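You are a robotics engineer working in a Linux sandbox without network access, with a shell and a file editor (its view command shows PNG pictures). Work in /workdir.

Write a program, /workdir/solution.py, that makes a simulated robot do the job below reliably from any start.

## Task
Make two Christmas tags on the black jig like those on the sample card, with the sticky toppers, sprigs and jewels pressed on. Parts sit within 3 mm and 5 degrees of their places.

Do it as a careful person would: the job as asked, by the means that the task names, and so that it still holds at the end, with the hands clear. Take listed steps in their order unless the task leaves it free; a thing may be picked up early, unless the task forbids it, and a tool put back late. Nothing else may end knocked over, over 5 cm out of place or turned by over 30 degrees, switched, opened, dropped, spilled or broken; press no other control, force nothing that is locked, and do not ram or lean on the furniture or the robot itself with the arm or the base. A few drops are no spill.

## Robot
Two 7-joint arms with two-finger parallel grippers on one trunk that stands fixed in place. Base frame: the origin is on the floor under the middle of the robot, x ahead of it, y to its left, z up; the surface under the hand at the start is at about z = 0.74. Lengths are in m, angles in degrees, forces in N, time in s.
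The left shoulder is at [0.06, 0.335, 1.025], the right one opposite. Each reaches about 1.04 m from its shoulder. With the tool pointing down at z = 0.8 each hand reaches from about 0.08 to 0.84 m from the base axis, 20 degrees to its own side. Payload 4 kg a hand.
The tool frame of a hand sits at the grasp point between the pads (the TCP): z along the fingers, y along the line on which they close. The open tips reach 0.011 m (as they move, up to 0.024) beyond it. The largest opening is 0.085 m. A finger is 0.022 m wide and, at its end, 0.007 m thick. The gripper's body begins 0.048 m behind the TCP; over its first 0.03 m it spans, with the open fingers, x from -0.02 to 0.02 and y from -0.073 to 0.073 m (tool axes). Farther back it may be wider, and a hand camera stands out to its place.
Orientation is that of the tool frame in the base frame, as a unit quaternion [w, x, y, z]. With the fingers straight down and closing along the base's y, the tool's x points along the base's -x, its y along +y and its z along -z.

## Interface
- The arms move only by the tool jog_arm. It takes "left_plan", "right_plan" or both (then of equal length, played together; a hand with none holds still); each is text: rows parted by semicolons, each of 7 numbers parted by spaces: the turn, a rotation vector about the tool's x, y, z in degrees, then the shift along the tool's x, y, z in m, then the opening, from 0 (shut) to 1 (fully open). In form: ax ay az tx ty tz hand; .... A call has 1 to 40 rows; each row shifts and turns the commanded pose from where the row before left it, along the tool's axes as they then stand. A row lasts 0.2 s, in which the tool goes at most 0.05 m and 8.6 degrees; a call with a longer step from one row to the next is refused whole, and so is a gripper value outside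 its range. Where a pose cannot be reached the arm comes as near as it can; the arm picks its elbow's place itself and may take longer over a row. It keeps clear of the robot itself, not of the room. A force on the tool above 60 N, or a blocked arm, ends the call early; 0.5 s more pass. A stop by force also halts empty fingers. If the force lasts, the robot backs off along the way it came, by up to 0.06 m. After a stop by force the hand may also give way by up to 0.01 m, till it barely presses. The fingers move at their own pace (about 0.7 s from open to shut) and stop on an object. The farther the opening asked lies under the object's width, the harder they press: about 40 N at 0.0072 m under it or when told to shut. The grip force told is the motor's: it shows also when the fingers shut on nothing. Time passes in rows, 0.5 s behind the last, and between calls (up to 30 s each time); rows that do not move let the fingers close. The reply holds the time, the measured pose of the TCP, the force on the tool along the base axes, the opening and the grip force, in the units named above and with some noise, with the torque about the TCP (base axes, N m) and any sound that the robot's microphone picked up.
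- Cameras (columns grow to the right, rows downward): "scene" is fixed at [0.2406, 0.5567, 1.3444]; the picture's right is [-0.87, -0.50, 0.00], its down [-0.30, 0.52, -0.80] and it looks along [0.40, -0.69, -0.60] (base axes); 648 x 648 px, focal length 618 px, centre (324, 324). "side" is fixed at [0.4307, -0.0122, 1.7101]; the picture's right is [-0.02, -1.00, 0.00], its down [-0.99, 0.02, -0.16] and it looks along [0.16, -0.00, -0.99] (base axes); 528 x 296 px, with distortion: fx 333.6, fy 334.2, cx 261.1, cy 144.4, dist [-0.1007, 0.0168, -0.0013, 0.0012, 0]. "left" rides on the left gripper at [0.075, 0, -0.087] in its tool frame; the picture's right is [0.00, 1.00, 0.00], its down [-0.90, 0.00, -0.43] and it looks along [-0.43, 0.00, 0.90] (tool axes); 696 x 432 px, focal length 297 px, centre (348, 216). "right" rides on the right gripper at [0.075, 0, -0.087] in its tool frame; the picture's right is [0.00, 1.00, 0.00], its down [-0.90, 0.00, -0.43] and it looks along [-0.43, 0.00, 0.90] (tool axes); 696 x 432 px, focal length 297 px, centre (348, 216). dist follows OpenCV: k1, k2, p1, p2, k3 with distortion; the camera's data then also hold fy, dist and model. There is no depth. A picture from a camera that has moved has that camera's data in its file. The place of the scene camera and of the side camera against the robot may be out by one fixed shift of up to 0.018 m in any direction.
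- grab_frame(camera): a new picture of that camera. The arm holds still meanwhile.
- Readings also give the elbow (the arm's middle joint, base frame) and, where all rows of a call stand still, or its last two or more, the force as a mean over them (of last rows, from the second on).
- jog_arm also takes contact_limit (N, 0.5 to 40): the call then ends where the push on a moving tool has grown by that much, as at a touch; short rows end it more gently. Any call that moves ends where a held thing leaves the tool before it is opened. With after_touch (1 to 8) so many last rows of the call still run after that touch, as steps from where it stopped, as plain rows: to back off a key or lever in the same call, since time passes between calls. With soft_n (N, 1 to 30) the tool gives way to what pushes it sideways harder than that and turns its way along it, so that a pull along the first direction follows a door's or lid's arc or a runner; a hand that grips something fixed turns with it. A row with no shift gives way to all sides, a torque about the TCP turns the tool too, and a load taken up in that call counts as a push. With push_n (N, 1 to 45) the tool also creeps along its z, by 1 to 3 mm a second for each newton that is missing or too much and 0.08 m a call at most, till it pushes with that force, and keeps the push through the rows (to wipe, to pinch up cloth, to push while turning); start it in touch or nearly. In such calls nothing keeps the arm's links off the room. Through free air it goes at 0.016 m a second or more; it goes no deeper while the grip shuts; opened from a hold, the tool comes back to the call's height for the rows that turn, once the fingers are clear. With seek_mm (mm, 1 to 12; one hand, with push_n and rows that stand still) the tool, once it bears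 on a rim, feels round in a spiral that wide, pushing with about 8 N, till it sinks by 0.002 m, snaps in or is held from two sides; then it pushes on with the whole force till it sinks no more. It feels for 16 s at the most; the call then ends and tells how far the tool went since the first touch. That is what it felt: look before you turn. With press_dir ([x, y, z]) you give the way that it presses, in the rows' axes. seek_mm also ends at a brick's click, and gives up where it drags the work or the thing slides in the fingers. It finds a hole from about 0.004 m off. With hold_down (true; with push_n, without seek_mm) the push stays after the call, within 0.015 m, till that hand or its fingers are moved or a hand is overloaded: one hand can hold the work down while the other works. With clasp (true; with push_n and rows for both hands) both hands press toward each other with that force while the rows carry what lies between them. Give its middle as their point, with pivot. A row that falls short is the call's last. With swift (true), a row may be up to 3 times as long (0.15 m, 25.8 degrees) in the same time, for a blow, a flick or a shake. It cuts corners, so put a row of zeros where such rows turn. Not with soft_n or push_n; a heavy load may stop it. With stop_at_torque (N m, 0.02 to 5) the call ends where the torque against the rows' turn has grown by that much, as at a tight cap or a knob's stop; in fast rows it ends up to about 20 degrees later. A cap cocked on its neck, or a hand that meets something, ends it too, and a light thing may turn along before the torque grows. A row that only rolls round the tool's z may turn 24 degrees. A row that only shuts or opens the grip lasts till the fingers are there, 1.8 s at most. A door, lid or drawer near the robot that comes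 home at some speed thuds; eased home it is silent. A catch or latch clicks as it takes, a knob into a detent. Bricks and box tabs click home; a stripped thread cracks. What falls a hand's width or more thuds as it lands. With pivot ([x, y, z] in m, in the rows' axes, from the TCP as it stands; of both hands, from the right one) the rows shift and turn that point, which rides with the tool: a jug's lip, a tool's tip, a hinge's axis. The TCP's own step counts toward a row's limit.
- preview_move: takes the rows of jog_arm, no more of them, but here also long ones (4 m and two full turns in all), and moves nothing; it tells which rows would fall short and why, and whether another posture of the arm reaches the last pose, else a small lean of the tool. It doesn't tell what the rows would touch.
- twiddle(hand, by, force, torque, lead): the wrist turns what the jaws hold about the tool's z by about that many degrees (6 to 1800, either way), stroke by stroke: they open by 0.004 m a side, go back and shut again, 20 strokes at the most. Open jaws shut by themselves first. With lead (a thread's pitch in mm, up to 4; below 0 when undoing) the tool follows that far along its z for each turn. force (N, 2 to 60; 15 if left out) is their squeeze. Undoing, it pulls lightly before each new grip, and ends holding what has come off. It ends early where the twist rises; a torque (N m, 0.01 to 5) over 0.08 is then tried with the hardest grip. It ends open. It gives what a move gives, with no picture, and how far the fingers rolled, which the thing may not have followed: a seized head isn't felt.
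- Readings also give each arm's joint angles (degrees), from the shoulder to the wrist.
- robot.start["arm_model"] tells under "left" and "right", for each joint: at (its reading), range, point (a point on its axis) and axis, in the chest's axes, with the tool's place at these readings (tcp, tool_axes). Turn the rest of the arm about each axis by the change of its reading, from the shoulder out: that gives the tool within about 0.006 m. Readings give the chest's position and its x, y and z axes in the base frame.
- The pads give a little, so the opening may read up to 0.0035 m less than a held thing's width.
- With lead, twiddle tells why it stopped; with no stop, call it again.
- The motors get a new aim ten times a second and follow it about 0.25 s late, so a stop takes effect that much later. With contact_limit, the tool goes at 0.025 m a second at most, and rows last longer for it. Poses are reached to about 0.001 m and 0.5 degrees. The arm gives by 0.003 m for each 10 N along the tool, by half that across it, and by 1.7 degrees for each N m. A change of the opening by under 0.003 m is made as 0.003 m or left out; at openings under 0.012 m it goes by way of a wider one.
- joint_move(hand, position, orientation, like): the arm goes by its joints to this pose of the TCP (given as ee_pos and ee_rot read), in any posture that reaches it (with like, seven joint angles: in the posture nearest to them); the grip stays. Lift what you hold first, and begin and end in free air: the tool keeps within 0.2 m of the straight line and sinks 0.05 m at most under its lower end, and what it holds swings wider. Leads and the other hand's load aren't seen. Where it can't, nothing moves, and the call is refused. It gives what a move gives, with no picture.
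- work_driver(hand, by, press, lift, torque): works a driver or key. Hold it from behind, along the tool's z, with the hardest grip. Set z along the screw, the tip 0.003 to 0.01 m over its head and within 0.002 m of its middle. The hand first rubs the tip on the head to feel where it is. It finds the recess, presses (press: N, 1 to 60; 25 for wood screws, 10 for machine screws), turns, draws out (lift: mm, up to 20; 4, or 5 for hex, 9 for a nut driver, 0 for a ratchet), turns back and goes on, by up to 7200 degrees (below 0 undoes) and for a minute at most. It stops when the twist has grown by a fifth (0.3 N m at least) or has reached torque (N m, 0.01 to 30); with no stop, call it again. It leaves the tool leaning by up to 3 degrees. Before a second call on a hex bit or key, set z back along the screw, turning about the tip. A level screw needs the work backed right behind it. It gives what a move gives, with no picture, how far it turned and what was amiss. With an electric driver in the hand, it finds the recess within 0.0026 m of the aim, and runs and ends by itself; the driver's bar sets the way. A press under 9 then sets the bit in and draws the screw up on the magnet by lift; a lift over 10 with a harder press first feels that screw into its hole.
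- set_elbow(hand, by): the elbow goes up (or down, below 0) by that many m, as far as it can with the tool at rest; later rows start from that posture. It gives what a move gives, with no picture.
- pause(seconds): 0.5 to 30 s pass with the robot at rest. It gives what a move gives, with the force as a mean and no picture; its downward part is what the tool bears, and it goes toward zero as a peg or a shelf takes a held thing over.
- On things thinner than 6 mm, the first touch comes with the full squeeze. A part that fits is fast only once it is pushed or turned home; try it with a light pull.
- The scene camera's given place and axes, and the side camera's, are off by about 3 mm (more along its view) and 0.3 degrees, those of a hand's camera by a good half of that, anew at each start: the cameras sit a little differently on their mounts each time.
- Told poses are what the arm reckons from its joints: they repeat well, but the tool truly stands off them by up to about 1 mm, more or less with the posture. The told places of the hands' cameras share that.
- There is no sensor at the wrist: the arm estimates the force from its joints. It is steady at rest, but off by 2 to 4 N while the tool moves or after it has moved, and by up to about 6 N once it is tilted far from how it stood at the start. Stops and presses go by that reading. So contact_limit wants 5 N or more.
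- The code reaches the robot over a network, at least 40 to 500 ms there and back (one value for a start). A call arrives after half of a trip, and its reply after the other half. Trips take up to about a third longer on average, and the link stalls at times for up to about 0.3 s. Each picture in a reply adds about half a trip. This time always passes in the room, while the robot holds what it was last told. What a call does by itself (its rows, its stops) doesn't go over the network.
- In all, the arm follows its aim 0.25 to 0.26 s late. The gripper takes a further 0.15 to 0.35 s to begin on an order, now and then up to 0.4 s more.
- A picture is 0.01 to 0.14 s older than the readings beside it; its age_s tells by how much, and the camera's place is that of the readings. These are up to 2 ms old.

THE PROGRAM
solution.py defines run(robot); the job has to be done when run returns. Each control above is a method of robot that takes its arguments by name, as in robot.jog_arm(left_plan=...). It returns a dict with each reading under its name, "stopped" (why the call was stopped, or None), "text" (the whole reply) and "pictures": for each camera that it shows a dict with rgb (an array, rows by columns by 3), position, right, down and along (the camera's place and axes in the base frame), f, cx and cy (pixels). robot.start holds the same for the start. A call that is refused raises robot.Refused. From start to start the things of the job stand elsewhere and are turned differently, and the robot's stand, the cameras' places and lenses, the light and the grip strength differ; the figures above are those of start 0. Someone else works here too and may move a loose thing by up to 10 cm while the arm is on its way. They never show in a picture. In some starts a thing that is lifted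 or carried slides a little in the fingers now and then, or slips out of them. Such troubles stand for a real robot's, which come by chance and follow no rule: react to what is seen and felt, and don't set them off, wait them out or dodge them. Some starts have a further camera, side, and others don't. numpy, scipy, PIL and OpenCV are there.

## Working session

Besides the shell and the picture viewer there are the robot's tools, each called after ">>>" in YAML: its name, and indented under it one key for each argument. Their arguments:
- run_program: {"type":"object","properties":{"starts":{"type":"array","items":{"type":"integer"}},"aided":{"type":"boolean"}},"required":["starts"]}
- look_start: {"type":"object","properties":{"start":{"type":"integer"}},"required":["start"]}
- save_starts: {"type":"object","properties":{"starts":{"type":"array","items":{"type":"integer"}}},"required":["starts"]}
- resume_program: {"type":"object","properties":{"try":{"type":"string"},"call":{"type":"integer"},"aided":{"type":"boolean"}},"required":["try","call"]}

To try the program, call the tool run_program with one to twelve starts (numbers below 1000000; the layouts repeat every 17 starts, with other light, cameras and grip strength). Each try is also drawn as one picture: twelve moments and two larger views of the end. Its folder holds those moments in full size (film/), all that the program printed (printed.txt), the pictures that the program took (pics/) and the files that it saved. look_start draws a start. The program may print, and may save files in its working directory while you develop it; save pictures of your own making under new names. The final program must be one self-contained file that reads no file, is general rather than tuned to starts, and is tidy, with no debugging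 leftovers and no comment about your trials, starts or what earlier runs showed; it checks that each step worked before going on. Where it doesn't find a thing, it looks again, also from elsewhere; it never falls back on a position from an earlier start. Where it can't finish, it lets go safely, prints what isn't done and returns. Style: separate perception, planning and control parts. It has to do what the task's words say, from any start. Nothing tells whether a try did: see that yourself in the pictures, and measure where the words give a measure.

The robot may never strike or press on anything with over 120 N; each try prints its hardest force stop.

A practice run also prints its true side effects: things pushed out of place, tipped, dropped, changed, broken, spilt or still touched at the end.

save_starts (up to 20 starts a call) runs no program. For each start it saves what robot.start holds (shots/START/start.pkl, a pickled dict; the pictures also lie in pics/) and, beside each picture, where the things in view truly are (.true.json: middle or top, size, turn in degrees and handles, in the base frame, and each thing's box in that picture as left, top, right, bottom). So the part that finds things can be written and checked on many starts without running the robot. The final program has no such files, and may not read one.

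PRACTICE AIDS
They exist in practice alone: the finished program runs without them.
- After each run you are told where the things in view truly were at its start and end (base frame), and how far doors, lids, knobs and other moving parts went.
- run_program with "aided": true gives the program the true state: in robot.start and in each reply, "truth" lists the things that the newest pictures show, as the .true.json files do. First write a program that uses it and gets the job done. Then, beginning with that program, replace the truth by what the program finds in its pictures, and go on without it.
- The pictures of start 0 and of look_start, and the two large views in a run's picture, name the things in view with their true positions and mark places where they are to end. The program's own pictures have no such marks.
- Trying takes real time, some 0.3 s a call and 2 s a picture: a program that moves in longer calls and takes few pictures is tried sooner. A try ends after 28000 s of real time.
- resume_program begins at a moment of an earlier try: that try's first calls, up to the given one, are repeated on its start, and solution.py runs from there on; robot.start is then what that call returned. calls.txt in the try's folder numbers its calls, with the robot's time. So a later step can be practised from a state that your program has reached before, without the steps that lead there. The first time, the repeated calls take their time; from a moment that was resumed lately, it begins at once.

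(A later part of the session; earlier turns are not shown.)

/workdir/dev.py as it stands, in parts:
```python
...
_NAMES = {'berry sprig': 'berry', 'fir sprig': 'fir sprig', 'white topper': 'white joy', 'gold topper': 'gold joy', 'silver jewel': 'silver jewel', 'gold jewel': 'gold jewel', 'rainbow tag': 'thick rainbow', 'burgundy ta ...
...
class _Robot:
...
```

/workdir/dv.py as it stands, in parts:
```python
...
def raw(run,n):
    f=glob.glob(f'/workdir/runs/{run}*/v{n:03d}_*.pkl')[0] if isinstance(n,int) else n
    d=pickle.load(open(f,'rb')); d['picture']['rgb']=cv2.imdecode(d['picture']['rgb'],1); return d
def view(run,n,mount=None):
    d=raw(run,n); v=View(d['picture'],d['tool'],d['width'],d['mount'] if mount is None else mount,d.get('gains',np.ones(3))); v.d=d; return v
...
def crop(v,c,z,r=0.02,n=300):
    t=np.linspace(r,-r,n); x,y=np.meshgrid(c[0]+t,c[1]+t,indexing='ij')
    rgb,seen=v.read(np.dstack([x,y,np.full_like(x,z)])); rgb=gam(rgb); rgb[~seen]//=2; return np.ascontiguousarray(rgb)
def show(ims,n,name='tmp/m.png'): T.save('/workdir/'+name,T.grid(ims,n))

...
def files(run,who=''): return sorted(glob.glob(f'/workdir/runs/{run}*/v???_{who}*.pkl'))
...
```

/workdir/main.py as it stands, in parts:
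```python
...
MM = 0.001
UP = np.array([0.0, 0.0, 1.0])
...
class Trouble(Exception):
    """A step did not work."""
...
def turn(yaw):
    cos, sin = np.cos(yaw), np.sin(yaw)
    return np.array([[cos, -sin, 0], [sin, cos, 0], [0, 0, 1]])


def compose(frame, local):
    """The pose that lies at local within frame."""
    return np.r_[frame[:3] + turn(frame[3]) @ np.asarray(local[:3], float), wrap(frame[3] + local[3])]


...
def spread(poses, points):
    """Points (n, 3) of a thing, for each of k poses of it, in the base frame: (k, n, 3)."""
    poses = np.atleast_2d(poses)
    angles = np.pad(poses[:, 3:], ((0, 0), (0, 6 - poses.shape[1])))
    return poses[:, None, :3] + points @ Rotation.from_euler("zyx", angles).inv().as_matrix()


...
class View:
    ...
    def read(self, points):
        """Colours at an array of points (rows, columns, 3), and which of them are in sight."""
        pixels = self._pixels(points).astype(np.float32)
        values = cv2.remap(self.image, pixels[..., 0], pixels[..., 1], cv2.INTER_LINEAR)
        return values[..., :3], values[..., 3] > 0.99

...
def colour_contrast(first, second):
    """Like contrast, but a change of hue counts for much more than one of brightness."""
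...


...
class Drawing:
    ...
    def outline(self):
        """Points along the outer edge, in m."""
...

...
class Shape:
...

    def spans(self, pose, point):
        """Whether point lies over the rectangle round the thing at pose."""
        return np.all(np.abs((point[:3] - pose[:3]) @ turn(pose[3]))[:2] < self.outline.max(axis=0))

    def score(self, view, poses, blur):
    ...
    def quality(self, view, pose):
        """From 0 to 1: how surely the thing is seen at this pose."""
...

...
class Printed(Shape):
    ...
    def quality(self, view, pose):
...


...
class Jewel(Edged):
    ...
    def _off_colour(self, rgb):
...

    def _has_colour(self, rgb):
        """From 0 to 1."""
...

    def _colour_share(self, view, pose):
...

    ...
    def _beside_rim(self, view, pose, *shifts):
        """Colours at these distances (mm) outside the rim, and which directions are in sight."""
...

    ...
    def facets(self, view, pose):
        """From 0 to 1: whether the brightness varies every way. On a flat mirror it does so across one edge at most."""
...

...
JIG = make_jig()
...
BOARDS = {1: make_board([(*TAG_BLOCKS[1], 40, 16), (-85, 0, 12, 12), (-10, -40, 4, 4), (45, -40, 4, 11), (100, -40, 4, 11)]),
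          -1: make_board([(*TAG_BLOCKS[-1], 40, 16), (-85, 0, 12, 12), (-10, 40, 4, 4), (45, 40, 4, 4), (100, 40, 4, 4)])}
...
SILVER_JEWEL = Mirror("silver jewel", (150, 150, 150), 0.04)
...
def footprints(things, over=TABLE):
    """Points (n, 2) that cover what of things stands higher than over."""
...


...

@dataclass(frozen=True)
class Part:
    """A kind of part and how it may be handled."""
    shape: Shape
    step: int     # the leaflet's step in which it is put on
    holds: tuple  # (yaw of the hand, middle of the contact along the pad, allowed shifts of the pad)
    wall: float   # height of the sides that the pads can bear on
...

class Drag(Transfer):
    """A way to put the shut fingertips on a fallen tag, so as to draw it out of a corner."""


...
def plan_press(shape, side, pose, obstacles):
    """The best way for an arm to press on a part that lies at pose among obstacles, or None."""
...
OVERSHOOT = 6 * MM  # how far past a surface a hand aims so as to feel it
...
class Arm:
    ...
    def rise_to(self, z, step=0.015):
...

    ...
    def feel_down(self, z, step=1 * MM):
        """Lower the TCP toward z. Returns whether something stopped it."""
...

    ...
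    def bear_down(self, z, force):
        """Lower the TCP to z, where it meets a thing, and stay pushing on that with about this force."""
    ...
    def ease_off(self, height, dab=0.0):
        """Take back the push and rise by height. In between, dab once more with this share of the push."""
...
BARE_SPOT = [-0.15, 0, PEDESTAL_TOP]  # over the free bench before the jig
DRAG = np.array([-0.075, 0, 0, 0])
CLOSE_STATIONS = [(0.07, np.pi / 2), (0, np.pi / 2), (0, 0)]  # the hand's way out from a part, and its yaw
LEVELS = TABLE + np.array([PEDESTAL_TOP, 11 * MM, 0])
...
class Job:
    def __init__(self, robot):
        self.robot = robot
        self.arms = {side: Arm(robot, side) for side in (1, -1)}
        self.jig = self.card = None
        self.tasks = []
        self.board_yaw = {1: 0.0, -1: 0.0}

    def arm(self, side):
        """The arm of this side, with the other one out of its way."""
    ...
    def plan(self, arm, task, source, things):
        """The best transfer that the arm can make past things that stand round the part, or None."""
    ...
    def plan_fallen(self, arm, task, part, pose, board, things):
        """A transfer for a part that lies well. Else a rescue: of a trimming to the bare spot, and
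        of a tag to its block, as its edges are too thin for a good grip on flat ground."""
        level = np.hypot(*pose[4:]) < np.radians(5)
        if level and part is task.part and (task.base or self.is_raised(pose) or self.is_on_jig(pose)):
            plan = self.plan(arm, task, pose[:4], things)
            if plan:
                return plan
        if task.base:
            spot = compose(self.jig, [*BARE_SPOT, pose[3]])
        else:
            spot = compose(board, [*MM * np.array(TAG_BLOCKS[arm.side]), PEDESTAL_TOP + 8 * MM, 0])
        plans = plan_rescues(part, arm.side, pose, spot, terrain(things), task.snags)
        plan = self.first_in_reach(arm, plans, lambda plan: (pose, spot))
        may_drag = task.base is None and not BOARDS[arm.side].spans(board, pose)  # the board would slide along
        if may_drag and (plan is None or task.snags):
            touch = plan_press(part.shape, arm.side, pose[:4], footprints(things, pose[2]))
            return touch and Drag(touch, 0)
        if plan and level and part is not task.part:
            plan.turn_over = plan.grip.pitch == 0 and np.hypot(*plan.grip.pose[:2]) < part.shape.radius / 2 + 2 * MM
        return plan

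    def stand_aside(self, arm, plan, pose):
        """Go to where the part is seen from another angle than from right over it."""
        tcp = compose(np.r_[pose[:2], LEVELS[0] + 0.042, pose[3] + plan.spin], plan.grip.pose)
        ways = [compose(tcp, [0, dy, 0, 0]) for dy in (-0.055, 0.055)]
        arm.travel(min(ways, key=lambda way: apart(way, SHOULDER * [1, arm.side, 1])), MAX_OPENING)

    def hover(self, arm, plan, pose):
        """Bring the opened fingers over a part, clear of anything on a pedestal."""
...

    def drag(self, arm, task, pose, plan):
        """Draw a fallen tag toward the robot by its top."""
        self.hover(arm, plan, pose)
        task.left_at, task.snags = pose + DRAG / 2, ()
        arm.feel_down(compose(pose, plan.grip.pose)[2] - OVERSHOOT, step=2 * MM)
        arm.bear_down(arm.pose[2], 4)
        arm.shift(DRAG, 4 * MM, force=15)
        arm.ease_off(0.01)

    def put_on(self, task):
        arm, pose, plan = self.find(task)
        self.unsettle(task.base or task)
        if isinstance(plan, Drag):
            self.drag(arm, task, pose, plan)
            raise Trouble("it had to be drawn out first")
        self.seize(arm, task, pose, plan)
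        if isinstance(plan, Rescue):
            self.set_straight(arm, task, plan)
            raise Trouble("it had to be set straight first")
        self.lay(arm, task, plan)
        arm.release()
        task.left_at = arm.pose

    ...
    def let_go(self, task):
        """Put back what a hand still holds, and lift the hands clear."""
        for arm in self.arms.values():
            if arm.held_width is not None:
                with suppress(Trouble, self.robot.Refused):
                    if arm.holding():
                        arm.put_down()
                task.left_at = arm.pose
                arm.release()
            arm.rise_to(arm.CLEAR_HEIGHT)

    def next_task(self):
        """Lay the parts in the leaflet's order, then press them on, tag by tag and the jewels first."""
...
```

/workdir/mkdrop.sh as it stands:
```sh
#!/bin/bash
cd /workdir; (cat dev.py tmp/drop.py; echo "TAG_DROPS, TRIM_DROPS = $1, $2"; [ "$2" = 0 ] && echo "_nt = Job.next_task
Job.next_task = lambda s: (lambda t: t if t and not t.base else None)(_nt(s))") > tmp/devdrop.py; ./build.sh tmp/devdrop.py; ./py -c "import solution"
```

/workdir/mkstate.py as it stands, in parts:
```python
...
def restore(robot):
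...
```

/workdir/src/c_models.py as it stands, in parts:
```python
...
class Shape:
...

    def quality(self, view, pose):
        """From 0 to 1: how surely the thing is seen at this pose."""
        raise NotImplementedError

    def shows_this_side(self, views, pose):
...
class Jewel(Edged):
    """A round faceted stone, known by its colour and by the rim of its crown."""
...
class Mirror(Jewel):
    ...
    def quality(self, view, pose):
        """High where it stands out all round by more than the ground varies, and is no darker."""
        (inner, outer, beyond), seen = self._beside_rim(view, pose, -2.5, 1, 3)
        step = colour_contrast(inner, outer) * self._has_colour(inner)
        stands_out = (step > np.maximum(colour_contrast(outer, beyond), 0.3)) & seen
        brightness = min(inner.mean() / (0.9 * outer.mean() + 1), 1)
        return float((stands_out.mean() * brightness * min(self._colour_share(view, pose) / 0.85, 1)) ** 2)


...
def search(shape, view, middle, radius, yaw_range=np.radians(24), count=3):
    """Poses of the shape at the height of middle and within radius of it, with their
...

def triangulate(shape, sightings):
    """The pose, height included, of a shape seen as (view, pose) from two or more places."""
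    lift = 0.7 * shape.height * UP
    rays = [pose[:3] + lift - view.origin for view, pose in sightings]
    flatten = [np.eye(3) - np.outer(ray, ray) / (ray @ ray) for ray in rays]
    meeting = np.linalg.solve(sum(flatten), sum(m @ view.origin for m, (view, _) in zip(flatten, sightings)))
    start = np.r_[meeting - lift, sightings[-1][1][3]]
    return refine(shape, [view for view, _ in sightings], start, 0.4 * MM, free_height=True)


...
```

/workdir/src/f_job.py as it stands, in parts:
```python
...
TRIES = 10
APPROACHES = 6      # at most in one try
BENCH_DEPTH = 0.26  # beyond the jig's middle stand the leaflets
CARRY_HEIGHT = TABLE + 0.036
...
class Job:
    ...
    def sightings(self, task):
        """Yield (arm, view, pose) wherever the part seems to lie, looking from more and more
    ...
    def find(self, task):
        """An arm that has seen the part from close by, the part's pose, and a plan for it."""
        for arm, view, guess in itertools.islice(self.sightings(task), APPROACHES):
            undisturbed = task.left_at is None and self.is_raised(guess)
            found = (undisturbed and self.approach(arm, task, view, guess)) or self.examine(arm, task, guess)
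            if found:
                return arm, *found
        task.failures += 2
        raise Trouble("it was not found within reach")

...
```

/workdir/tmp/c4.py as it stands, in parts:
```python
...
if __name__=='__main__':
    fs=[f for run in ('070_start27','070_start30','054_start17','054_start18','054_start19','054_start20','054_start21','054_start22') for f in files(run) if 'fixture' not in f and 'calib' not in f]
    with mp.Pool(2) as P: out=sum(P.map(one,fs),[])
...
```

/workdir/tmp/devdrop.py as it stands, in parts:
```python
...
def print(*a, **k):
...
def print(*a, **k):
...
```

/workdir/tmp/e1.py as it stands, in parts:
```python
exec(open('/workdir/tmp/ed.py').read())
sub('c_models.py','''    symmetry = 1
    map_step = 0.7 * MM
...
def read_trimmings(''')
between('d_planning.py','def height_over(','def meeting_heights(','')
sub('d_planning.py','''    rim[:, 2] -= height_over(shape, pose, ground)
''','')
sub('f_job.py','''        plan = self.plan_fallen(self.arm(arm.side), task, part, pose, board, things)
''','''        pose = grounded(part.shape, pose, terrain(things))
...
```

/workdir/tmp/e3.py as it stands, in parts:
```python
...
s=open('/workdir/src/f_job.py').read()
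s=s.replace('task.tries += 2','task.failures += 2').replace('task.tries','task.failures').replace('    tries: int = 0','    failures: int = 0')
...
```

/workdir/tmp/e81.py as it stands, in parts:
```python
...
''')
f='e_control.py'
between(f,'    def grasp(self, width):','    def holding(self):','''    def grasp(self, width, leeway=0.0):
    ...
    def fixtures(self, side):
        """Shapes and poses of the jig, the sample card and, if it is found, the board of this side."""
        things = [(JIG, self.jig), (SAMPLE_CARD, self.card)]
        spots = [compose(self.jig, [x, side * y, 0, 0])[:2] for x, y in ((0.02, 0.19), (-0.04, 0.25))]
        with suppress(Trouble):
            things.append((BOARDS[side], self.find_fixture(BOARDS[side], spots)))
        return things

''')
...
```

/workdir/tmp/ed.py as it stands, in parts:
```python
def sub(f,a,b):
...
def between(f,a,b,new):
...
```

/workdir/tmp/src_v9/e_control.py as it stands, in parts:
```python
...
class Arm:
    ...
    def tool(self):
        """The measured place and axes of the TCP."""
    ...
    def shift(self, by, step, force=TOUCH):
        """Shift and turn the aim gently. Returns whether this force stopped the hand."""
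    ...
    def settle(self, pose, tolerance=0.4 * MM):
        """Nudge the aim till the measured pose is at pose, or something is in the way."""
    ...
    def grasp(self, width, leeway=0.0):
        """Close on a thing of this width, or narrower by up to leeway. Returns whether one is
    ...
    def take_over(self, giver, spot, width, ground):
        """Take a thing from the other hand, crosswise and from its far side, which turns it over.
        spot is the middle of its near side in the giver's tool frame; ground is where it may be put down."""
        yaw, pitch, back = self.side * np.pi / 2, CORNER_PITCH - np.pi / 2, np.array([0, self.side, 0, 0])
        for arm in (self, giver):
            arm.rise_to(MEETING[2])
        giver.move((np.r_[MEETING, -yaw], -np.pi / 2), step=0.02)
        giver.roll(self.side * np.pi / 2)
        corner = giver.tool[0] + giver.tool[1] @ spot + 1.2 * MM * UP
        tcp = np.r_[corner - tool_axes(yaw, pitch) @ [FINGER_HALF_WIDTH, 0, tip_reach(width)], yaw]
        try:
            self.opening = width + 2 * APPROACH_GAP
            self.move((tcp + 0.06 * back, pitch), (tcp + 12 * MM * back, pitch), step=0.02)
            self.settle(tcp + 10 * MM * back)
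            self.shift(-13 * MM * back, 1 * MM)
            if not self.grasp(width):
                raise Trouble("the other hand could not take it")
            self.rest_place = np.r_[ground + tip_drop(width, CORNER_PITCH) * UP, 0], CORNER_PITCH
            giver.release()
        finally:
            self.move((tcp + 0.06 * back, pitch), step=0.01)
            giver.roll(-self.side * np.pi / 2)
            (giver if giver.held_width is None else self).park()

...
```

```bash
cd /workdir && cat > tmp/e2.py <<'EOF'
exec(open('/workdir/tmp/ed.py').read())
sub('e_control.py','''        corner = giver.tool[0] + giver.tool[1] @ spot + 1.2 * MM * UP
''','''        corner = giver.tool[0] + giver.tool[1] @ spot + 2.2 * MM * UP
        deepest = min(giver.width / 2 - 5 * MM, 3 * MM)  # past the thing, before the corner jams between the pads
''')
sub('e_control.py','''            self.settle(tcp + 10 * MM * back)
            self.shift(-13 * MM * back, 1 * MM)
            if not self.grasp(width):
                raise Trouble("the other hand could not take it")
''','''            for depth in (deepest, deepest - 1.5 * MM):
                self.settle(tcp + 10 * MM * back)
                self.shift(-(10 * MM + depth) * back, 1 * MM)
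                if self.grasp(width):
                    break
            else:
                raise Trouble("the other hand could not take it")
''')
EOF
./py tmp/e2.py; ./build.sh
cat > tmp/c7.py <<'EOF'
from dv import *
def feats(s,view,pose):
    (inner,outer,beyond),seen=s._beside_rim(view,pose,-2.5,1,3)
    step=colour_contrast(inner,outer)*s._has_colour(inner)
    so=(step>np.maximum(colour_contrast(outer,beyond),.3))&seen
    (i2,o2),seen=s._beside_rim(view,pose,-3,2.2)
    ends=(s._off_colour(o2)>s._off_colour(i2)+.03)&seen
    return so.mean(), inner.mean()/(0.9*outer.mean()+1), s._colour_share(view,pose), ends.mean(), s.facets(view,pose), s.quality(view,pose)
import re
txt=open('runs/071_start30/dev.txt').read()
for m in re.finditer(r'locate v(\d+) Mirror \((.*?)\).*TRUE (.*)',txt):
    n=int(m[1]); p=np.array([float(x) for x in m[2].split()])*[MM,MM,MM,0]
    F=np.array([feats(SILVER_JEWEL,view('071_start30',k),p) for k in (n-2,n-1,n)]).T*100
    print(n,m[2][:-4],' ; '.join(' '.join('%3d'%k for k in row) for row in F))
EOF
./py tmp/c7.py
```

```text
173 672.6 70.4 762.0 100 100 100 ; 151 145 184 ;  99  99  97 ; 100 100 100 ;  97  75  91 ; 100 100 100
182 670.8 72.5 762.5 100 100 100 ; 156 149 199 ;  99  98  99 ; 100 100 100 ;  96  56  90 ; 100 100 100
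191 723.5 -6.2 754.9  48  48  35 ;  91  84  99 ;  98  97  97 ;  26  29  28 ;  93  86  95 ;  19  16  12
195 727.9 -10.1 756.2  54  39  46 ; 101  93  58 ;  98  98  97 ;  25  25  21 ;  90  84  88 ;  29  13   7
199 672.6 80.9 759.0  64  54  62 ; 130 162 155 ;  73  62  71 ; 100 100 100 ;  91  49  87 ;  30  15  27
202 578.0 133.6 762.7  64  57  42 ; 160 136 145 ;  99  99  99 ;  68  64  64 ;  89  85  80 ;  41  33  17
206 577.8 133.7 762.2  68  64  42 ; 155 134 166 ;  98  99  99 ;  68  68  67 ;  89  86  87 ;  47  41  17
212 672.5 80.9 760.0  59  31  73 ; 122 140 159 ;  72  47  72 ; 100  79 100 ;  90  42  93 ;  25   3  39
220 723.5 -6.0 753.1  45  46  29 ;  92  80  88 ;  98  97  97 ;  26  29  28 ;  93  87  93 ;  17  14   6
224 727.6 -9.8 755.8  40  62  40 ;  98 102  54 ;  98  96  97 ;  25  26  23 ;  91  92  90 ;  15  39   4
228 674.7 80.3 755.3  71  37  68 ; 140 129 153 ;  79  77  76 ; 100 100 100 ;  88  76  86 ;  44  11  38
231 577.6 133.8 762.2  62  57  45 ; 157 134 144 ;  99  99  99 ;  68  65  64 ;  86  86  82 ;  39  33  20
235 586.9 109.9 761.5  76  71  71 ; 149 161 154 ;  98  99  99 ;  59  57  59 ;  88  89  88 ;  58  51  51
241 675.1 80.5 754.7  37  40  73 ; 127 134 153 ;  68  70  78 ; 100 100 100 ;  84  73  93 ;   9  11  45
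```

```bash
cd /workdir && cat > tmp/e3.py <<'EOF'
exec(open('/workdir/tmp/ed.py').read())
sub('c_models.py','''    def quality(self, view, pose):
        return super().quality(view, pose) * min(2 - 2 * self.facets(view, pose), 1)

''','')
sub('c_models.py','''        return float((stands_out.mean() * brightness * min(self._colour_share(view, pose) / 0.85, 1)) ** 2)
''','''        on_grey = (stands_out.mean() * brightness * min(self._colour_share(view, pose) / 0.85, 1)) ** 2
        return max(float(on_grey), super().quality(view, pose) * brightness ** 2)
''')
sub('c_models.py','''        """High where it stands out all round by more than the ground varies, and is no darker."""
''','''        """High where it is no darker than the ground and stands out all round: by having
        no colour, or by more than the ground varies."""
''')
EOF
./py tmp/e3.py; ./build.sh; ./py tmp/c7.py | cut -c1-24,90-
cat > tmp/c8.py <<'EOF'
from dv import *
fs=[f for run in ('071_start30','070_start30','054_start18','054_start21','054_start23') for f in files(run,'sightings') if 'silver' in raw(None,f)['task']][::2]
rows=[]
for f in fs:
    v=view(None,f)
    for s in (SILVER_JEWEL,SILVER_JEWEL.back):
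      for z in LEVELS[::2]:
        for r,q in search(s,v,np.r_[v.tool[0][:2],z,0],.2,0,8):
            if q>.38:
                c=crop(v,r,r[2]+.004,.016,64); cv2.putText(c,'%d'%(100*q),(0,10),0,.35,(255,255,0)); cv2.putText(c,'%d'%(100*Jewel.quality(s,v,r)),(0,62),0,.35,(0,255,255)); rows.append((q,c))
rows.sort(key=lambda r:-r[0]); print(len(fs),len(rows)); show([c for _,c in rows[:200]],20)
EOF
time ./py tmp/c8.py
```

```text
173 672.6 70.4 762.0 100; 100 100 100
182 670.8 72.5 762.5 100; 100 100 100
191 723.5 -6.2 754.9  48;  19  16  12
195 727.9 -10.1 756.2  5 ;  29  13   7
199 672.6 80.9 759.0  64;  96  68 100
202 578.0 133.6 762.7  6 ;  41  33  17
206 577.8 133.7 762.2  6 ;  47  41  20
212 672.5 80.9 760.0  59;  96  41 100
220 723.5 -6.0 753.1  45;  17  14   6
224 727.6 -9.8 755.8  40;  15  39   4
228 674.7 80.3 755.3  71; 100  56 100
231 577.6 133.8 762.2  6 ;  39  33  20
235 586.9 109.9 761.5  7 ;  58  51  51
241 675.1 80.5 754.7  37;  61  58 100
19 119
real	1m55.064s
user	1m48.316s
sys	0m10.281s
```

View /workdir/tmp/m.png

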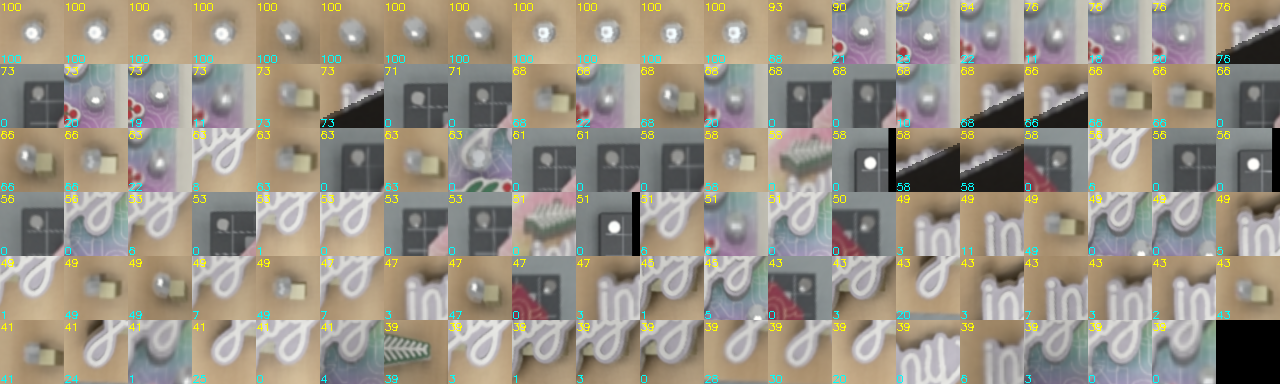

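```bash
cd /workdir && cat > tmp/e4.py <<'EOF'
exec(open('/workdir/tmp/ed.py').read())
sub('f_job.py','''APPROACHES = 6      # at most in one try
''','')
sub('f_job.py','itertools.islice(self.sightings(task), APPROACHES)','self.sightings(task)')
EOF
./py tmp/e4.py; ./mkdrop.sh 3 0; awk 'length>120{print FILENAME":"FNR": "length}' src/*.py
```

```text
src/c_models.py:231: 121
src/c_models.py:456: 125
src/c_models.py:457: 122
src/c_models.py:518: 123
src/c_models.py:579: 122
src/e_control.py:72: 122
src/e_control.py:82: 121
src/e_control.py:193: 123
src/f_job.py:144: 132
src/f_job.py:184: 127
```

>>> run_program:
  starts: [31,32,33]
  aided: true

```text
start 31: the program ran to its end; ended at 696 s after 295 calls; force stops 0; side effects: none; picture: runs/073_start31/film.png
truly, at the start (base frame, m): thick rainbow tag middle [0.586, 0.147, 0.763], turned -86.0 degrees; white joy topper middle [0.438, 0.104, 0.765], turned -86.0 degrees; fir sprig middle [0.625, 0.078, 0.765], turned -86.0 degrees; berry sprig middle [0.571, 0.073, 0.765], turned -86.0 degrees; silver jewel middle [0.516, 0.069, 0.765], turned -86.0 degrees; thick burgundy tag middle [0.599, -0.316, 0.763], turned -102.0 degrees; gold joy topper middle [0.459, -0.254, 0.765], turned -102.0 degrees; gold jewel middle [0.648, -0.252, 0.765], turned -102.0 degrees; gold jewel middle [0.594, -0.241, 0.765], turned -102.0 degrees; gold jewel middle [0.54, -0.23, 0.765], turned -102.0 degrees; burgundy trimmings board middle [0.542, -0.271, 0.751], turned -102.0 degrees; letter s block middle [0.495, -0.39, 0.752], turned -85.0 degrees; letter x block middle [0.575, -0.39, 0.752], turned -93.0 degrees; letter r block middle [0.495, -0.455, 0.752], turned -88.0 degrees; rainbow trimmings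 board middle [0.523, 0.11, 0.751], turned -86.0 degrees; red album page middle [0.509, 0.28, 0.757], turned -90.0 degrees
truly, at the end (base frame, m): thick rainbow tag middle [0.586, 0.147, 0.763], turned -86.0 degrees; white joy topper middle [0.438, 0.104, 0.765], turned -86.0 degrees; fir sprig middle [0.625, 0.078, 0.765], turned -86.0 degrees; berry sprig middle [0.571, 0.073, 0.765], turned -86.0 degrees; thick burgundy tag middle [0.258, -0.205, 0.749], turned -86.0 degrees; gold joy topper middle [0.23, -0.294, 0.765], turned -86.0 degrees; gold jewel middle [0.303, -0.27, 0.757], turned 93.0 degrees; burgundy trimmings board middle [0.315, -0.289, 0.751], turned -86.0 degrees; red album page middle [0.509, 0.28, 0.757], turned -90.0 degrees; album back middle [0.555, 0.46, 0.751], turned -90.0 degrees; gold album cover middle [0.595, 0.28, 0.757], turned -90.0 degrees; page rest middle [0.595, 0.28, 0.748], turned -90.0 degrees; brass thumb nut middle [0.665, 0.425, 0.747], turned 90.0 degrees; letter r block middle [0.495, -0.455, 0.752], turned -88.0 degrees; blue album page middle [0.681, 0.28, 0.757], turned -90.0 degrees; brass thumb nut middle [0.665, 0.495, 0.747], turned 90.0 degrees
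DROP burgundy tag 0/13 d 56 z 762 tilt 0
DROP burgundy tag 3/13 d 54 z 754 tilt 19
burgun:it had to be set straight first
DROP burgundy tag 5/13 d 31 z 739 tilt 19
burgun:it had to be drawn out first
burgun:it had to be drawn out first
burgun:it had to be drawn out first
burgun:it had to be drawn out first
burgun:it had to be drawn out first
Stoppe:the right arm did not get there (i
END t 695.5 cpu 185 call 295
RESULT burgun 6 LOST, gold t 0 LOST, gold j 0 LOST, gold j 0 LOST, gold j 0 LOST, rainbo 0 LOST, berry  0 LOST, fir sp 0 LOST, white  0 LOST, silver 0 LOST

start 32: the program ran to its end; ended at 1993 s after 730 calls; force stops 0; side effects: none; picture: runs/073_start32/film.png
truly, at the start (base frame, m): thick rainbow tag middle [0.632, 0.287, 0.763], turned -96.0 degrees; white joy topper middle [0.48, 0.27, 0.765], turned -96.0 degrees; fir sprig middle [0.659, 0.212, 0.765], turned -96.0 degrees; berry sprig middle [0.605, 0.217, 0.765], turned -96.0 degrees; silver jewel middle [0.55, 0.222, 0.765], turned -96.0 degrees; thick burgundy tag middle [0.765, -0.155, 0.763], turned -84.0 degrees; gold joy topper middle [0.612, -0.137, 0.765], turned -84.0 degrees; gold jewel middle [0.792, -0.079, 0.765], turned -84.0 degrees; gold jewel middle [0.738, -0.085, 0.765], turned -84.0 degrees; gold jewel middle [0.683, -0.09, 0.765], turned -84.0 degrees; rainbow trimmings board middle [0.564, 0.261, 0.751], turned -96.0 degrees; red album page middle [0.609, 0.43, 0.757], turned -90.0 degrees; letter s block middle [0.595, -0.24, 0.752], turned -85.0 degrees; gold album cover middle [0.695, 0.43, 0.757], turned -90.0 degrees; letter r block middle [0.595, -0.305, 0.752], turned -88.0 degrees; page rest middle [0.695, 0.43, 0.748], turned -90.0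 degrees
truly, at the end (base frame, m): thick rainbow tag middle [0.629, 0.166, 0.769], turned 0.0 degrees; white joy topper middle [0.48, 0.27, 0.765], turned -96.0 degrees; fir sprig middle [0.659, 0.212, 0.765], turned -96.0 degrees; berry sprig middle [0.605, 0.217, 0.765], turned -96.0 degrees; silver jewel middle [0.55, 0.222, 0.765], turned -96.0 degrees; thick burgundy tag middle [0.624, 0.033, 0.757], turned -90.0 degrees; gold joy topper middle [0.603, -0.145, 0.765], turned -83.0 degrees; gold jewel middle [0.781, -0.082, 0.765], turned -83.0 degrees; gold jewel middle [0.726, -0.089, 0.765], turned -83.0 degrees; gold jewel middle [0.672, -0.096, 0.765], turned -83.0 degrees; red album page middle [0.609, 0.43, 0.757], turned -90.0 degrees; letter r block middle [0.595, -0.305, 0.752], turned -88.0 degrees; rainbow trimmings board middle [0.564, 0.261, 0.751], turned -96.0 degrees; letter s block middle [0.595, -0.24, 0.752], turned -85.0 degrees; type holder middle [0.655, -0.43, 0.748], turned -90.0 degrees; red wedge middle [0.675, -0.305, 0.75], turned -90.0 degrees
DROP burgundy tag 8/14 d 46 z 740 tilt 17
burgun:it had to be set straight first
DROP burgundy tag 2/14 d 59 z 754 tilt 10
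burgun:it had to be set straight first
DROP burgundy tag 7/14 d 60 z 740 tilt 16
burgun:it had to be drawn out first
burgun:it had to be drawn out first
burgun:it had to be drawn out first
burgun:it had to be set straight first
DROP rainbow tag 0/11 d 56 z 762 tilt 0
DROP rainbow tag 6/12 d 28 z 740 tilt 90
rainbo:it was not found within reach
rainbo:it had to be drawn out first
rainbo:it was not found within reach
END t 1993.1 cpu 833 call 730
RESULT burgun 5, gold t 0 LOST, gold j 0 LOST, gold j 0 LOST, gold j 0 LOST, rainbo 8 LOST, berry  0 LOST, fir sp 0 LOST, white  0 LOST, silver 0 LOST

start 33: the program ran to its end; ended at 1280 s after 512 calls; force stops 0; side effects: none; picture: runs/073_start33/film.png
truly, at the start (base frame, m): thick rainbow tag middle [0.714, 0.159, 0.763], turned -89.0 degrees; white joy topper middle [0.565, 0.124, 0.765], turned -89.0 degrees; fir sprig middle [0.75, 0.088, 0.765], turned -89.0 degrees; berry sprig middle [0.695, 0.086, 0.765], turned -89.0 degrees; silver jewel middle [0.64, 0.085, 0.765], turned -89.0 degrees; thick burgundy tag middle [0.721, -0.297, 0.763], turned -87.0 degrees; gold joy topper middle [0.569, -0.274, 0.765], turned -87.0 degrees; gold jewel middle [0.751, -0.223, 0.765], turned -87.0 degrees; gold jewel middle [0.697, -0.226, 0.765], turned -87.0 degrees; gold jewel middle [0.642, -0.229, 0.765], turned -87.0 degrees; burgundy trimmings board middle [0.654, -0.269, 0.751], turned -87.0 degrees; white album page middle [0.609, 0.64, 0.757], turned -90.0 degrees; letter s block middle [0.595, -0.39, 0.752], turned -85.0 degrees; letter x block middle [0.675, -0.39, 0.752], turned -93.0 degrees; letter r block middle [0.595, -0.455, 0.752], turned -88.0 degrees; pink album page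 middle [0.695, 0.64, 0.757], turned -90.0 degrees
truly, at the end (base frame, m): thick rainbow tag middle [0.625, -0.033, 0.757], turned -90.0 degrees; white joy topper middle [0.565, 0.124, 0.765], turned -89.0 degrees; fir sprig middle [0.75, 0.088, 0.765], turned -89.0 degrees; berry sprig middle [0.695, 0.086, 0.765], turned -89.0 degrees; silver jewel middle [0.64, 0.085, 0.765], turned -89.0 degrees; thick burgundy tag middle [0.633, -0.173, 0.747], turned -92.0 degrees; gold joy topper middle [0.57, -0.274, 0.765], turned -87.0 degrees; gold jewel middle [0.752, -0.223, 0.765], turned -87.0 degrees; gold jewel middle [0.697, -0.226, 0.765], turned -87.0 degrees; gold jewel middle [0.642, -0.229, 0.765], turned -87.0 degrees; letter s block middle [0.595, -0.39, 0.752], turned -85.0 degrees; letter r block middle [0.595, -0.455, 0.752], turned -88.0 degrees; red album page middle [0.609, 0.28, 0.757], turned -90.0 degrees; letter x block middle [0.675, -0.39, 0.752], turned -93.0 degrees; album back middle [0.655, 0.46, 0.751], turned -90.0 degrees; burgundy trimmings board middle [0.655, -0.269, 0.751], turned -87.0 degrees
DROP burgundy tag 5/14 d 66 z 754 tilt 21
burgun:it had to be set straight first
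DROP burgundy tag 8/13 d 50 z 740 tilt 19
burgun:it had to be drawn out first
burgun:it had to be drawn out first
burgun:it had to be drawn out first
burgun:it had to be drawn out first
burgun:it had to be drawn out first
burgun:it had to be drawn out first
DROP rainbow tag 4/13 d 44 z 766 tilt 2
DROP rainbow tag 0/9 d 51 z 766 tilt 2
DROP rainbow tag 2/9 d 40 z 749 tilt 5
rainbo:it had to be drawn out first
rainbo:it had to be drawn out first
rainbo:it had to be set straight first
END t 1280.4 cpu 363 call 512
RESULT burgun 7 LOST, gold t 0 LOST, gold j 0 LOST, gold j 0 LOST, gold j 0 LOST, rainbo 4, berry  0 LOST, fir sp 0 LOST, white  0 LOST, silver 0 LOST
```

```bash
cd /workdir && for s in 31 32 33; do echo "### $s"; grep -v "track\|held\|tri \|inspect\|approach\|^calib\|^sample\|^jig" runs/073_start$s/dev.txt | awk '/z 7(39|40) tilt/,0' | sed 's/ on the.*tag//; s/side True//' | cut -c1-150 | head -34; done
```

```text
### 31
DROP burgundy tag 5/13 d 31 z 739 tilt 19
   lies [0.561, -0.198, 0.752] hand (544.6 -171.5 794.9 -2.6)
== burgundy tag LAY 1 (524.7 -117.0 756.0 0.0) t 319.9 cpu 71 call 158
      locate v50 Tinted (560.4 -197.4 749.0 -4.9) tilt 4 -17 q 0.92 0.90 0.77  TRUE 561 -198 z739 yaw -5 tilt 19
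   examine v51 (563.8 -199.9 740.0 -5.3) -> Drag (560.4 -197.4 751.5 -4.9) grip (0.0 0.0 26.0 0.0) pitch 0 clear 2.0 w 0.0 gap 0.0 
      touch (to 771.5) (560.8 -197.7 777.9 -4.9) [-0.2, 1.0, 1.9]
   press F [ 1.1 -0.6  3. ] calls 1 dz -0.4 (560.3 -197.5 777.5 -4.9) pitch -0 w 0.0 call 182
burgun:it had to be drawn out first
== burgundy tag LAY 2 (524.7 -117.0 756.0 0.0) t 392.5 cpu 93 call 185
      locate v59 Tinted (487.1 -197.5 748.6 -2.6) tilt 2 -16 q 0.94 0.95 0.95  TRUE 488 -197 z740 yaw -3 tilt 19
   examine v60 (486.4 -198.4 740.0 -3.1) -> Drag (487.1 -197.5 751.1 -2.6) grip (0.0 0.0 26.0 0.0) pitch 0 clear 2.0 w 0.0 gap 0.0 
      touch (to 771.1) (488.1 -196.8 777.8 -2.7) [0.2, -1.2, 1.6]
   press F [ 0.4 -0.2  4. ] calls 1 dz -0.5 (488.0 -196.9 777.3 -2.7) pitch -0 w 0.0 call 209
burgun:it had to be drawn out first
== burgundy tag LAY 3 (524.7 -117.0 756.0 0.0) t 466.0 cpu 116 call 212
      locate v68 Tinted (415.1 -198.5 747.8 -1.3) tilt 1 -16 q 0.93 0.98 0.83  TRUE 416 -198 z740 yaw -1 tilt 18
   examine v69 (414.8 -199.5 740.0 -1.5) -> Drag (415.1 -198.5 750.3 -1.3) grip (0.0 0.0 26.0 0.0) pitch 0 clear 2.0 w 0.0 gap 0.0 
      touch (to 770.3) (415.4 -198.6 777.0 -1.3) [0.5, 0.2, 2.9]
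   press F [ 0.5 -0.2  4.9] calls 1 dz -0.5 (415.4 -198.7 776.5 -1.3) pitch 0 w 0.0 call 236
burgun:it had to be drawn out first
== burgundy tag LAY 4 (524.7 -117.0 756.0 0.0) t 540.9 cpu 139 call 239
      locate v77 Tinted (346.7 -200.2 747.1 -0.6) tilt 0 -16 q 0.94 0.96 0.89  TRUE 347 -200 z740 yaw -1 tilt 18
   examine v78 (346.3 -201.3 740.0 -0.8) -> Drag (346.7 -200.2 749.5 -0.6) grip (0.0 0.0 26.0 0.0) pitch 0 clear 2.0 w 0.0 gap 0.0 
      touch (to 769.5) (347.0 -200.2 775.9 -0.5) [1.3, -1.7, 2.4]
   press F [-1.3  0.9  6.5] calls 1 dz -0.5 (347.1 -200.3 775.4 -0.5) pitch 0 w 0.0 call 263
burgun:it had to be drawn out first
== burgundy tag LAY 5 (524.7 -117.0 756.0 0.0) t 615.7 cpu 160 call 266
      locate v86 Tinted (288.5 -203.4 746.3 2.3) tilt -1 -15 q 0.92 0.96 0.90  TRUE 289 -203 z740 yaw 2 tilt 16
   examine v88 (288.8 -204.6 740.0 2.5) -> Drag (288.5 -203.4 748.8 2.3) grip (0.0 0.0 26.0 0.0) pitch 0 clear 2.0 w 0.0 gap 0.0 
      touch (to 768.8) (289.9 -203.6 775.3 2.2) [-0.4, -0.2, 1.4]
   press F [ 1.6 -0.1  7.2] calls 1 dz -0.8 (289.7 -203.8 774.5 2.2) pitch 0 w 0.0 call 292
burgun:it had to be drawn out first
Stoppe:the right arm did not get there (i
END t 695.5 cpu 185 call 295
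### 32
DROP burgundy tag 8/14 d 46 z 740 tilt 17
   lies [0.664, -0.019, 0.749] hand (635.1 16.9 796.3 1.0)
== burgundy tag LAY 1 (625.2 32.7 756.0 0.2) t 131.5 cpu 17 call 62
      locate v25 Tinted (664.1 -19.0 747.5 2.0) tilt 1 17 q 0.98 0.97 0.94  TRUE 664 -19 z740 yaw 2 tilt 17
   examine v26 (664.9 -18.5 740.0 2.0) -> Rescue (664.1 -19.0 748.7 2.0) grip (38.3 -0.4 13.2 0.0) pitch 14 clear -8.7 w 55.5 gap 2.4 
      touch (to 756.0) (702.6 -18.0 761.0 1.8) [-1.3, 0.5, 3.9]
   grasp True call 92 want 55.5 got 55.5 force 18.4 at (702.8 -17.7 762.2 2.0)
   seized clear -8.5 pitch 14
      touch (to 756.0) (804.4 -151.4 780.9 6.1) [0.1, 0.0, 2.0]
burgun:it had to be set straight first
== burgundy tag LAY 2 (625.2 32.7 756.0 0.2) t 233.8 cpu 57 call 98
      locate v34 Tinted (766.3 -155.2 761.1 6.0) tilt 1 1 q 0.89 0.88 0.87  TRUE 766 -155 z762 yaw 6 tilt 0
   examine v35 (766.4 -155.0 762.0 6.1) -> Transfer (766.3 -155.2 762.5 6.0) grip (-1.0 0.0 13.9 0.0) pitch 3 clear -6.0 w 58.0 gap 3.5 
   grasp True call 126 want 58.0 got 57.6 force 19.3 at (765.4 -155.7 776.4 6.0)
   seized clear -6.1 pitch 3
DROP burgundy tag 2/14 d 59 z 754 tilt 10
   lies [0.742, -0.124, 0.76] hand (706.7 -76.3 796.2 3.3)
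== burgundy tag LAY 1 (625.2 32.7 756.0 0.2) t 301.0 cpu 73 call 132
      locate v43 Tinted (742.5 -124.9 757.8 5.2) tilt -1 -9 q 0.87 0.89 0.80  TRUE 742 -124 z754 yaw 5 tilt 10
   examine v44 (741.7 -123.8 762.0 5.5) -> Rescue (742.5 -124.9 759.8 5.2) grip (-41.2 0.3 16.2 0.0) pitch 14 clear -5.4 w 57.3 gap 3.5 
      touch (to 770.0) (702.0 -128.4 774.0 5.2) [0.1, 0.0, 3.8]
   grasp True call 158 want 57.3 got 57.2 force 18.5 at (702.7 -129.3 775.7 5.2)
   seized clear -5.7 pitch 14
      touch (to 755.6) (726.1 -159.5 781.5 6.0) [0.1, -0.9, 3.2]
burgun:it had to be set straight first
== burgundy tag LAY 2 (625.2 32.7 756.0 0.2) t 369.9 cpu 88 call 162
      locate v52 Tinted (766.8 -154.2 760.9 8.0) tilt 1 1 q 0.84 0.87 0.85  TRUE 767 -154 z762 yaw 8 tilt 0
   examine v53 (766.9 -154.0 762.0 8.1) -> Transfer (766.8 -154.2 762.5 8.0) grip (-1.0 0.0 13.9 0.0) pitch 3 clear -6.0 w 58.0 gap 3.5 
   grasp True call 190 want 58.0 got 57.6 force 19.0 at (766.0 -154.3 776.4 7.9)
   seized clear -6.1 pitch 3
DROP burgundy tag 7/14 d 60 z 740 tilt 16
   lies [0.688, -0.043, 0.749] hand (647.8 1.1 795.8 1.4)
== burgundy tag LAY 1 (625.2 32.7 756.0 0.2) t 437.7 cpu 104 call 196
      locate v61 Tinted (688.0 -44.2 747.1 5.3) tilt -1 -16 q 0.95 0.95 0.89  TRUE 688 -43 z740 yaw 6 tilt 16
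### 33
DROP burgundy tag 8/13 d 50 z 740 tilt 19
   lies [0.647, -0.162, 0.75] hand (625.4 -116.8 795.5 -0.2)
== burgundy tag LAY 1 (624.9 -117.4 756.0 0.1) t 298.8 cpu 72 call 127
      locate v45 Tinted (647.0 -160.8 748.4 0.1) tilt 0 19 q 0.98 0.96 0.98  TRUE 647 -162 z740 yaw 0 tilt 19
   examine v46 (646.8 -160.2 740.0 -0.3) -> Drag (647.0 -160.8 749.7 0.1) grip (0.0 0.0 26.0 0.0) pitch 0 clear 2.0 w 0.0 gap 0.0 
      touch (to 769.7) (647.7 -160.7 777.1 0.2) [-1.4, -1.8, 2.4]
   press F [0.  0.  4.2] calls 2 dz -0.4 (647.6 -160.6 776.7 0.2) pitch -0 w 0.0 call 156
burgun:it had to be drawn out first
== burgundy tag LAY 2 (624.9 -117.4 756.0 0.1) t 396.5 cpu 112 call 159
      locate v54 Tinted (633.5 -161.9 748.6 -0.6) tilt 0 19 q 0.97 0.91 0.93  TRUE 633 -163 z740 yaw -1 tilt 19
   examine v55 (635.5 -161.1 740.0 -0.4) -> Drag (633.5 -161.9 749.7 -0.6) grip (0.0 0.0 26.0 0.0) pitch 0 clear 2.0 w 0.0 gap 0.0 
      touch (to 769.7) (633.9 -162.4 776.4 -0.9) [-1.1, -1.0, 3.0]
   press F [0.1 0.1 3.1] calls 1 dz -0.3 (633.8 -162.4 776.1 -0.9) pitch -0 w 0.0 call 183
burgun:it had to be drawn out first
== burgundy tag LAY 3 (624.9 -117.4 756.0 0.1) t 471.6 cpu 134 call 186
      locate v63 Tinted (632.9 -164.2 748.5 -2.5) tilt 0 18 q 0.97 0.91 0.95  TRUE 633 -165 z740 yaw -3 tilt 17
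   examine v64 (635.6 -163.2 740.0 -2.3) -> Drag (632.9 -164.2 749.5 -2.5) grip (0.0 0.0 26.0 0.0) pitch 0 clear 2.0 w 0.0 gap 0.0 
      touch (to 769.5) (634.0 -165.5 775.8 -2.1) [-0.6, -1.3, 2.2]
   press F [0.3 0.1 3.2] calls 1 dz -0.2 (633.9 -165.4 775.6 -2.1) pitch -0 w 0.0 call 210
burgun:it had to be drawn out first
== burgundy tag LAY 4 (624.9 -117.4 756.0 0.1) t 547.4 cpu 156 call 213
      locate v72 Tinted (633.1 -164.2 748.4 -2.5) tilt 0 18 q 0.98 0.94 0.96  TRUE 633 -165 z740 yaw -3 tilt 17
   examine v73 (636.1 -163.2 740.0 -2.0) -> Drag (633.1 -164.2 749.6 -2.5) grip (0.0 0.0 26.0 0.0) pitch 0 clear 2.0 w 0.0 gap 0.0 
      touch (to 769.6) (633.9 -163.2 776.4 -2.9) [-1.7, -1.3, 2.2]
   press F [ 0.8 -0.1  3.1] calls 1 dz -0.3 (633.6 -163.2 776.1 -2.9) pitch 0 w 0.0 call 237
burgun:it had to be drawn out first
== burgundy tag LAY 5 (624.9 -117.4 756.0 0.1) t 622.9 cpu 179 call 240
      locate v81 Tinted (642.0 -171.7 746.1 -0.7) tilt 1 13 q 0.99 0.93 0.76  TRUE 642 -172 z740 yaw 0 tilt 13
   examine v82 (644.6 -170.8 740.0 -0.4) -> Drag (642.0 -171.7 746.9 -0.7) grip (0.0 0.0 26.0 0.0) pitch 0 clear 2.0 w 0.0 gap 0.0 
      touch (to 766.9) (642.5 -172.6 773.0 -0.6) [-1.4, -1.2, 2.6]
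   press F [0.3 0.  3.5] calls 1 dz -0.3 (642.4 -172.6 772.7 -0.6) pitch -0 w 0.0 call 264
burgun:it had to be drawn out first
== burgundy tag LAY 6 (624.9 -117.4 756.0 0.1) t 699.7 cpu 202 call 267
      locate v90 Tinted (633.0 -172.2 745.9 -1.9) tilt 0 13 q 0.99 0.88 0.74  TRUE 633 -173 z740 yaw -2 tilt 13
```

```bash
cd /workdir && cat > tmp/e5.py <<'EOF'
exec(open('/workdir/tmp/ed.py').read())
sub('c_models.py','''    def spans(self, pose, point):
        """Whether point lies over the rectangle round the thing at pose."""
        return np.all(np.abs((point[:3] - pose[:3]) @ turn(pose[3]))[:2] < self.outline.max(axis=0))
''','''    def spans(self, pose, points, margin=0.0):
        """Whether any of points lies over the rectangle round the thing at pose."""
        local = (points[..., :3] - pose[:3]) @ turn(pose[3])
        return np.all(np.abs(local[..., :2]) < self.outline.max(axis=0) + margin, axis=-1).any()
''')
sub('d_planning.py','''class Drag(Transfer):
    """A way to put the shut fingertips on a fallen tag, so as to draw it out of a corner."""
''','''@dataclass
class Drag(Transfer):
    """A way to draw a thing along under the shut fingertips, so as to make room round a fallen tag."""
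    start: np.ndarray = None
    way: np.ndarray = None
''')
sub('f_job.py','''DRAG = np.array([-0.075, 0, 0, 0])
''','''TAG_DRAG = np.array([-0.075, 0, 0, 0])
BOARD_DRAG = np.array([0, 0.016, 0, 0])  # outward, and twice at most
BOARD_MIDDLE = np.array([-0.015, 0.02, 0, 0])  # a bare spot on the left board
''')
sub('f_job.py','''        self.board_yaw = {1: 0.0, -1: 0.0}
''','''        self.board_yaw = {1: 0.0, -1: 0.0}
        self.board_drags = {1: 0, -1: 0}
''')
sub('f_job.py','''        may_drag = task.base is None and not BOARDS[arm.side].spans(board, pose)  # the board would slide along
        if may_drag and (plan is None or task.snags):
            touch = plan_press(part.shape, arm.side, pose[:4], footprints(things, pose[2]))
            return touch and Drag(touch, 0)
''','''        if task.base is None and (plan is None or task.snags):
            return self.plan_drag(arm.side, part.shape, pose, board, things) or plan
''')
sub('f_job.py','''    def stand_aside(self''','''    def plan_drag(self, side, shape, pose, board, things):
        """Make room round a fallen tag: draw the board aside where that hems it in, else draw the
        tag out toward the robot. None where neither would help."""
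        if BOARDS[side].spans(board, spread(pose, shape.foot), margin=10 * MM):
            if BOARDS[side].spans(board, pose) or self.board_drags[side] == 2:
                return None
            self.board_drags[side] += 1
            shape, pose, way = BOARDS[side], compose(board, BOARD_MIDDLE * [1, side, 1, 1]), side * BOARD_DRAG
        elif JIG.spans(self.jig, pose, margin=0.04):
            pose, way = pose[:4], TAG_DRAG
        else:
            return None
        touch = plan_press(shape, side, pose, footprints(things, pose[2] + shape.height))
        return touch and Drag(touch, 0, start=pose, way=way)

    def stand_aside(self''')
between('f_job.py','    def drag(self','    def put_on(self','''    def drag(self, arm, plan):
        self.hover(arm, plan, plan.start)
        arm.feel_down(compose(plan.start, plan.grip.pose)[2] - OVERSHOOT, step=2 * MM)
        arm.bear_down(arm.pose[2], 4)
        arm.shift(plan.way, 4 * MM, force=15)
        arm.ease_off(0.01)

''')
sub('f_job.py','''            self.drag(arm, task, pose, plan)
            raise Trouble("it had to be drawn out first")
''','''            task.left_at, task.snags = pose + plan.way / 2, ()
            self.drag(arm, plan)
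            raise Trouble("room had to be made round it first")
''')
sub('f_job.py','''            arm.rise_to(arm.CLEAR_HEIGHT)

''','''            with suppress(Trouble):
                arm.rise_to(arm.CLEAR_HEIGHT)

''')
EOF
./py tmp/e5.py; ./build.sh; cat > tmp/x51.py <<'EOF'

def run(robot):
    robot = _Robot(robot); robot.start.update(robot.pause(seconds=0.5)); job = restore(robot); job.prepare = lambda: None
    ts = robot.grab_frame(camera='scene')['truth'] + robot.grab_frame(camera='right')['truth']
    job.tasks = [t for t in job.tasks if t.base is None and 'burg' in t.part.shape.name]
    for t in job.tasks:
        c = [k for k in ts if _NAMES[t.part.shape.name] in k['name']][0]; t.left_at = np.r_[c['centre'], 0]; t.failures = 3
    job.run()
EOF
(cat main.py dev.py; ./py mkstate.py 073_start31; cat tmp/x51.py) > solution.py; ./py -c "import solution"; grep -n "call" runs/073_start33/dev.txt | sed -n '1,0p'
```

```text
15:== burgundy tag LAY 0 (624.9 -117.4 756.0 0.1) t 93.5 cpu 12 call 40
```

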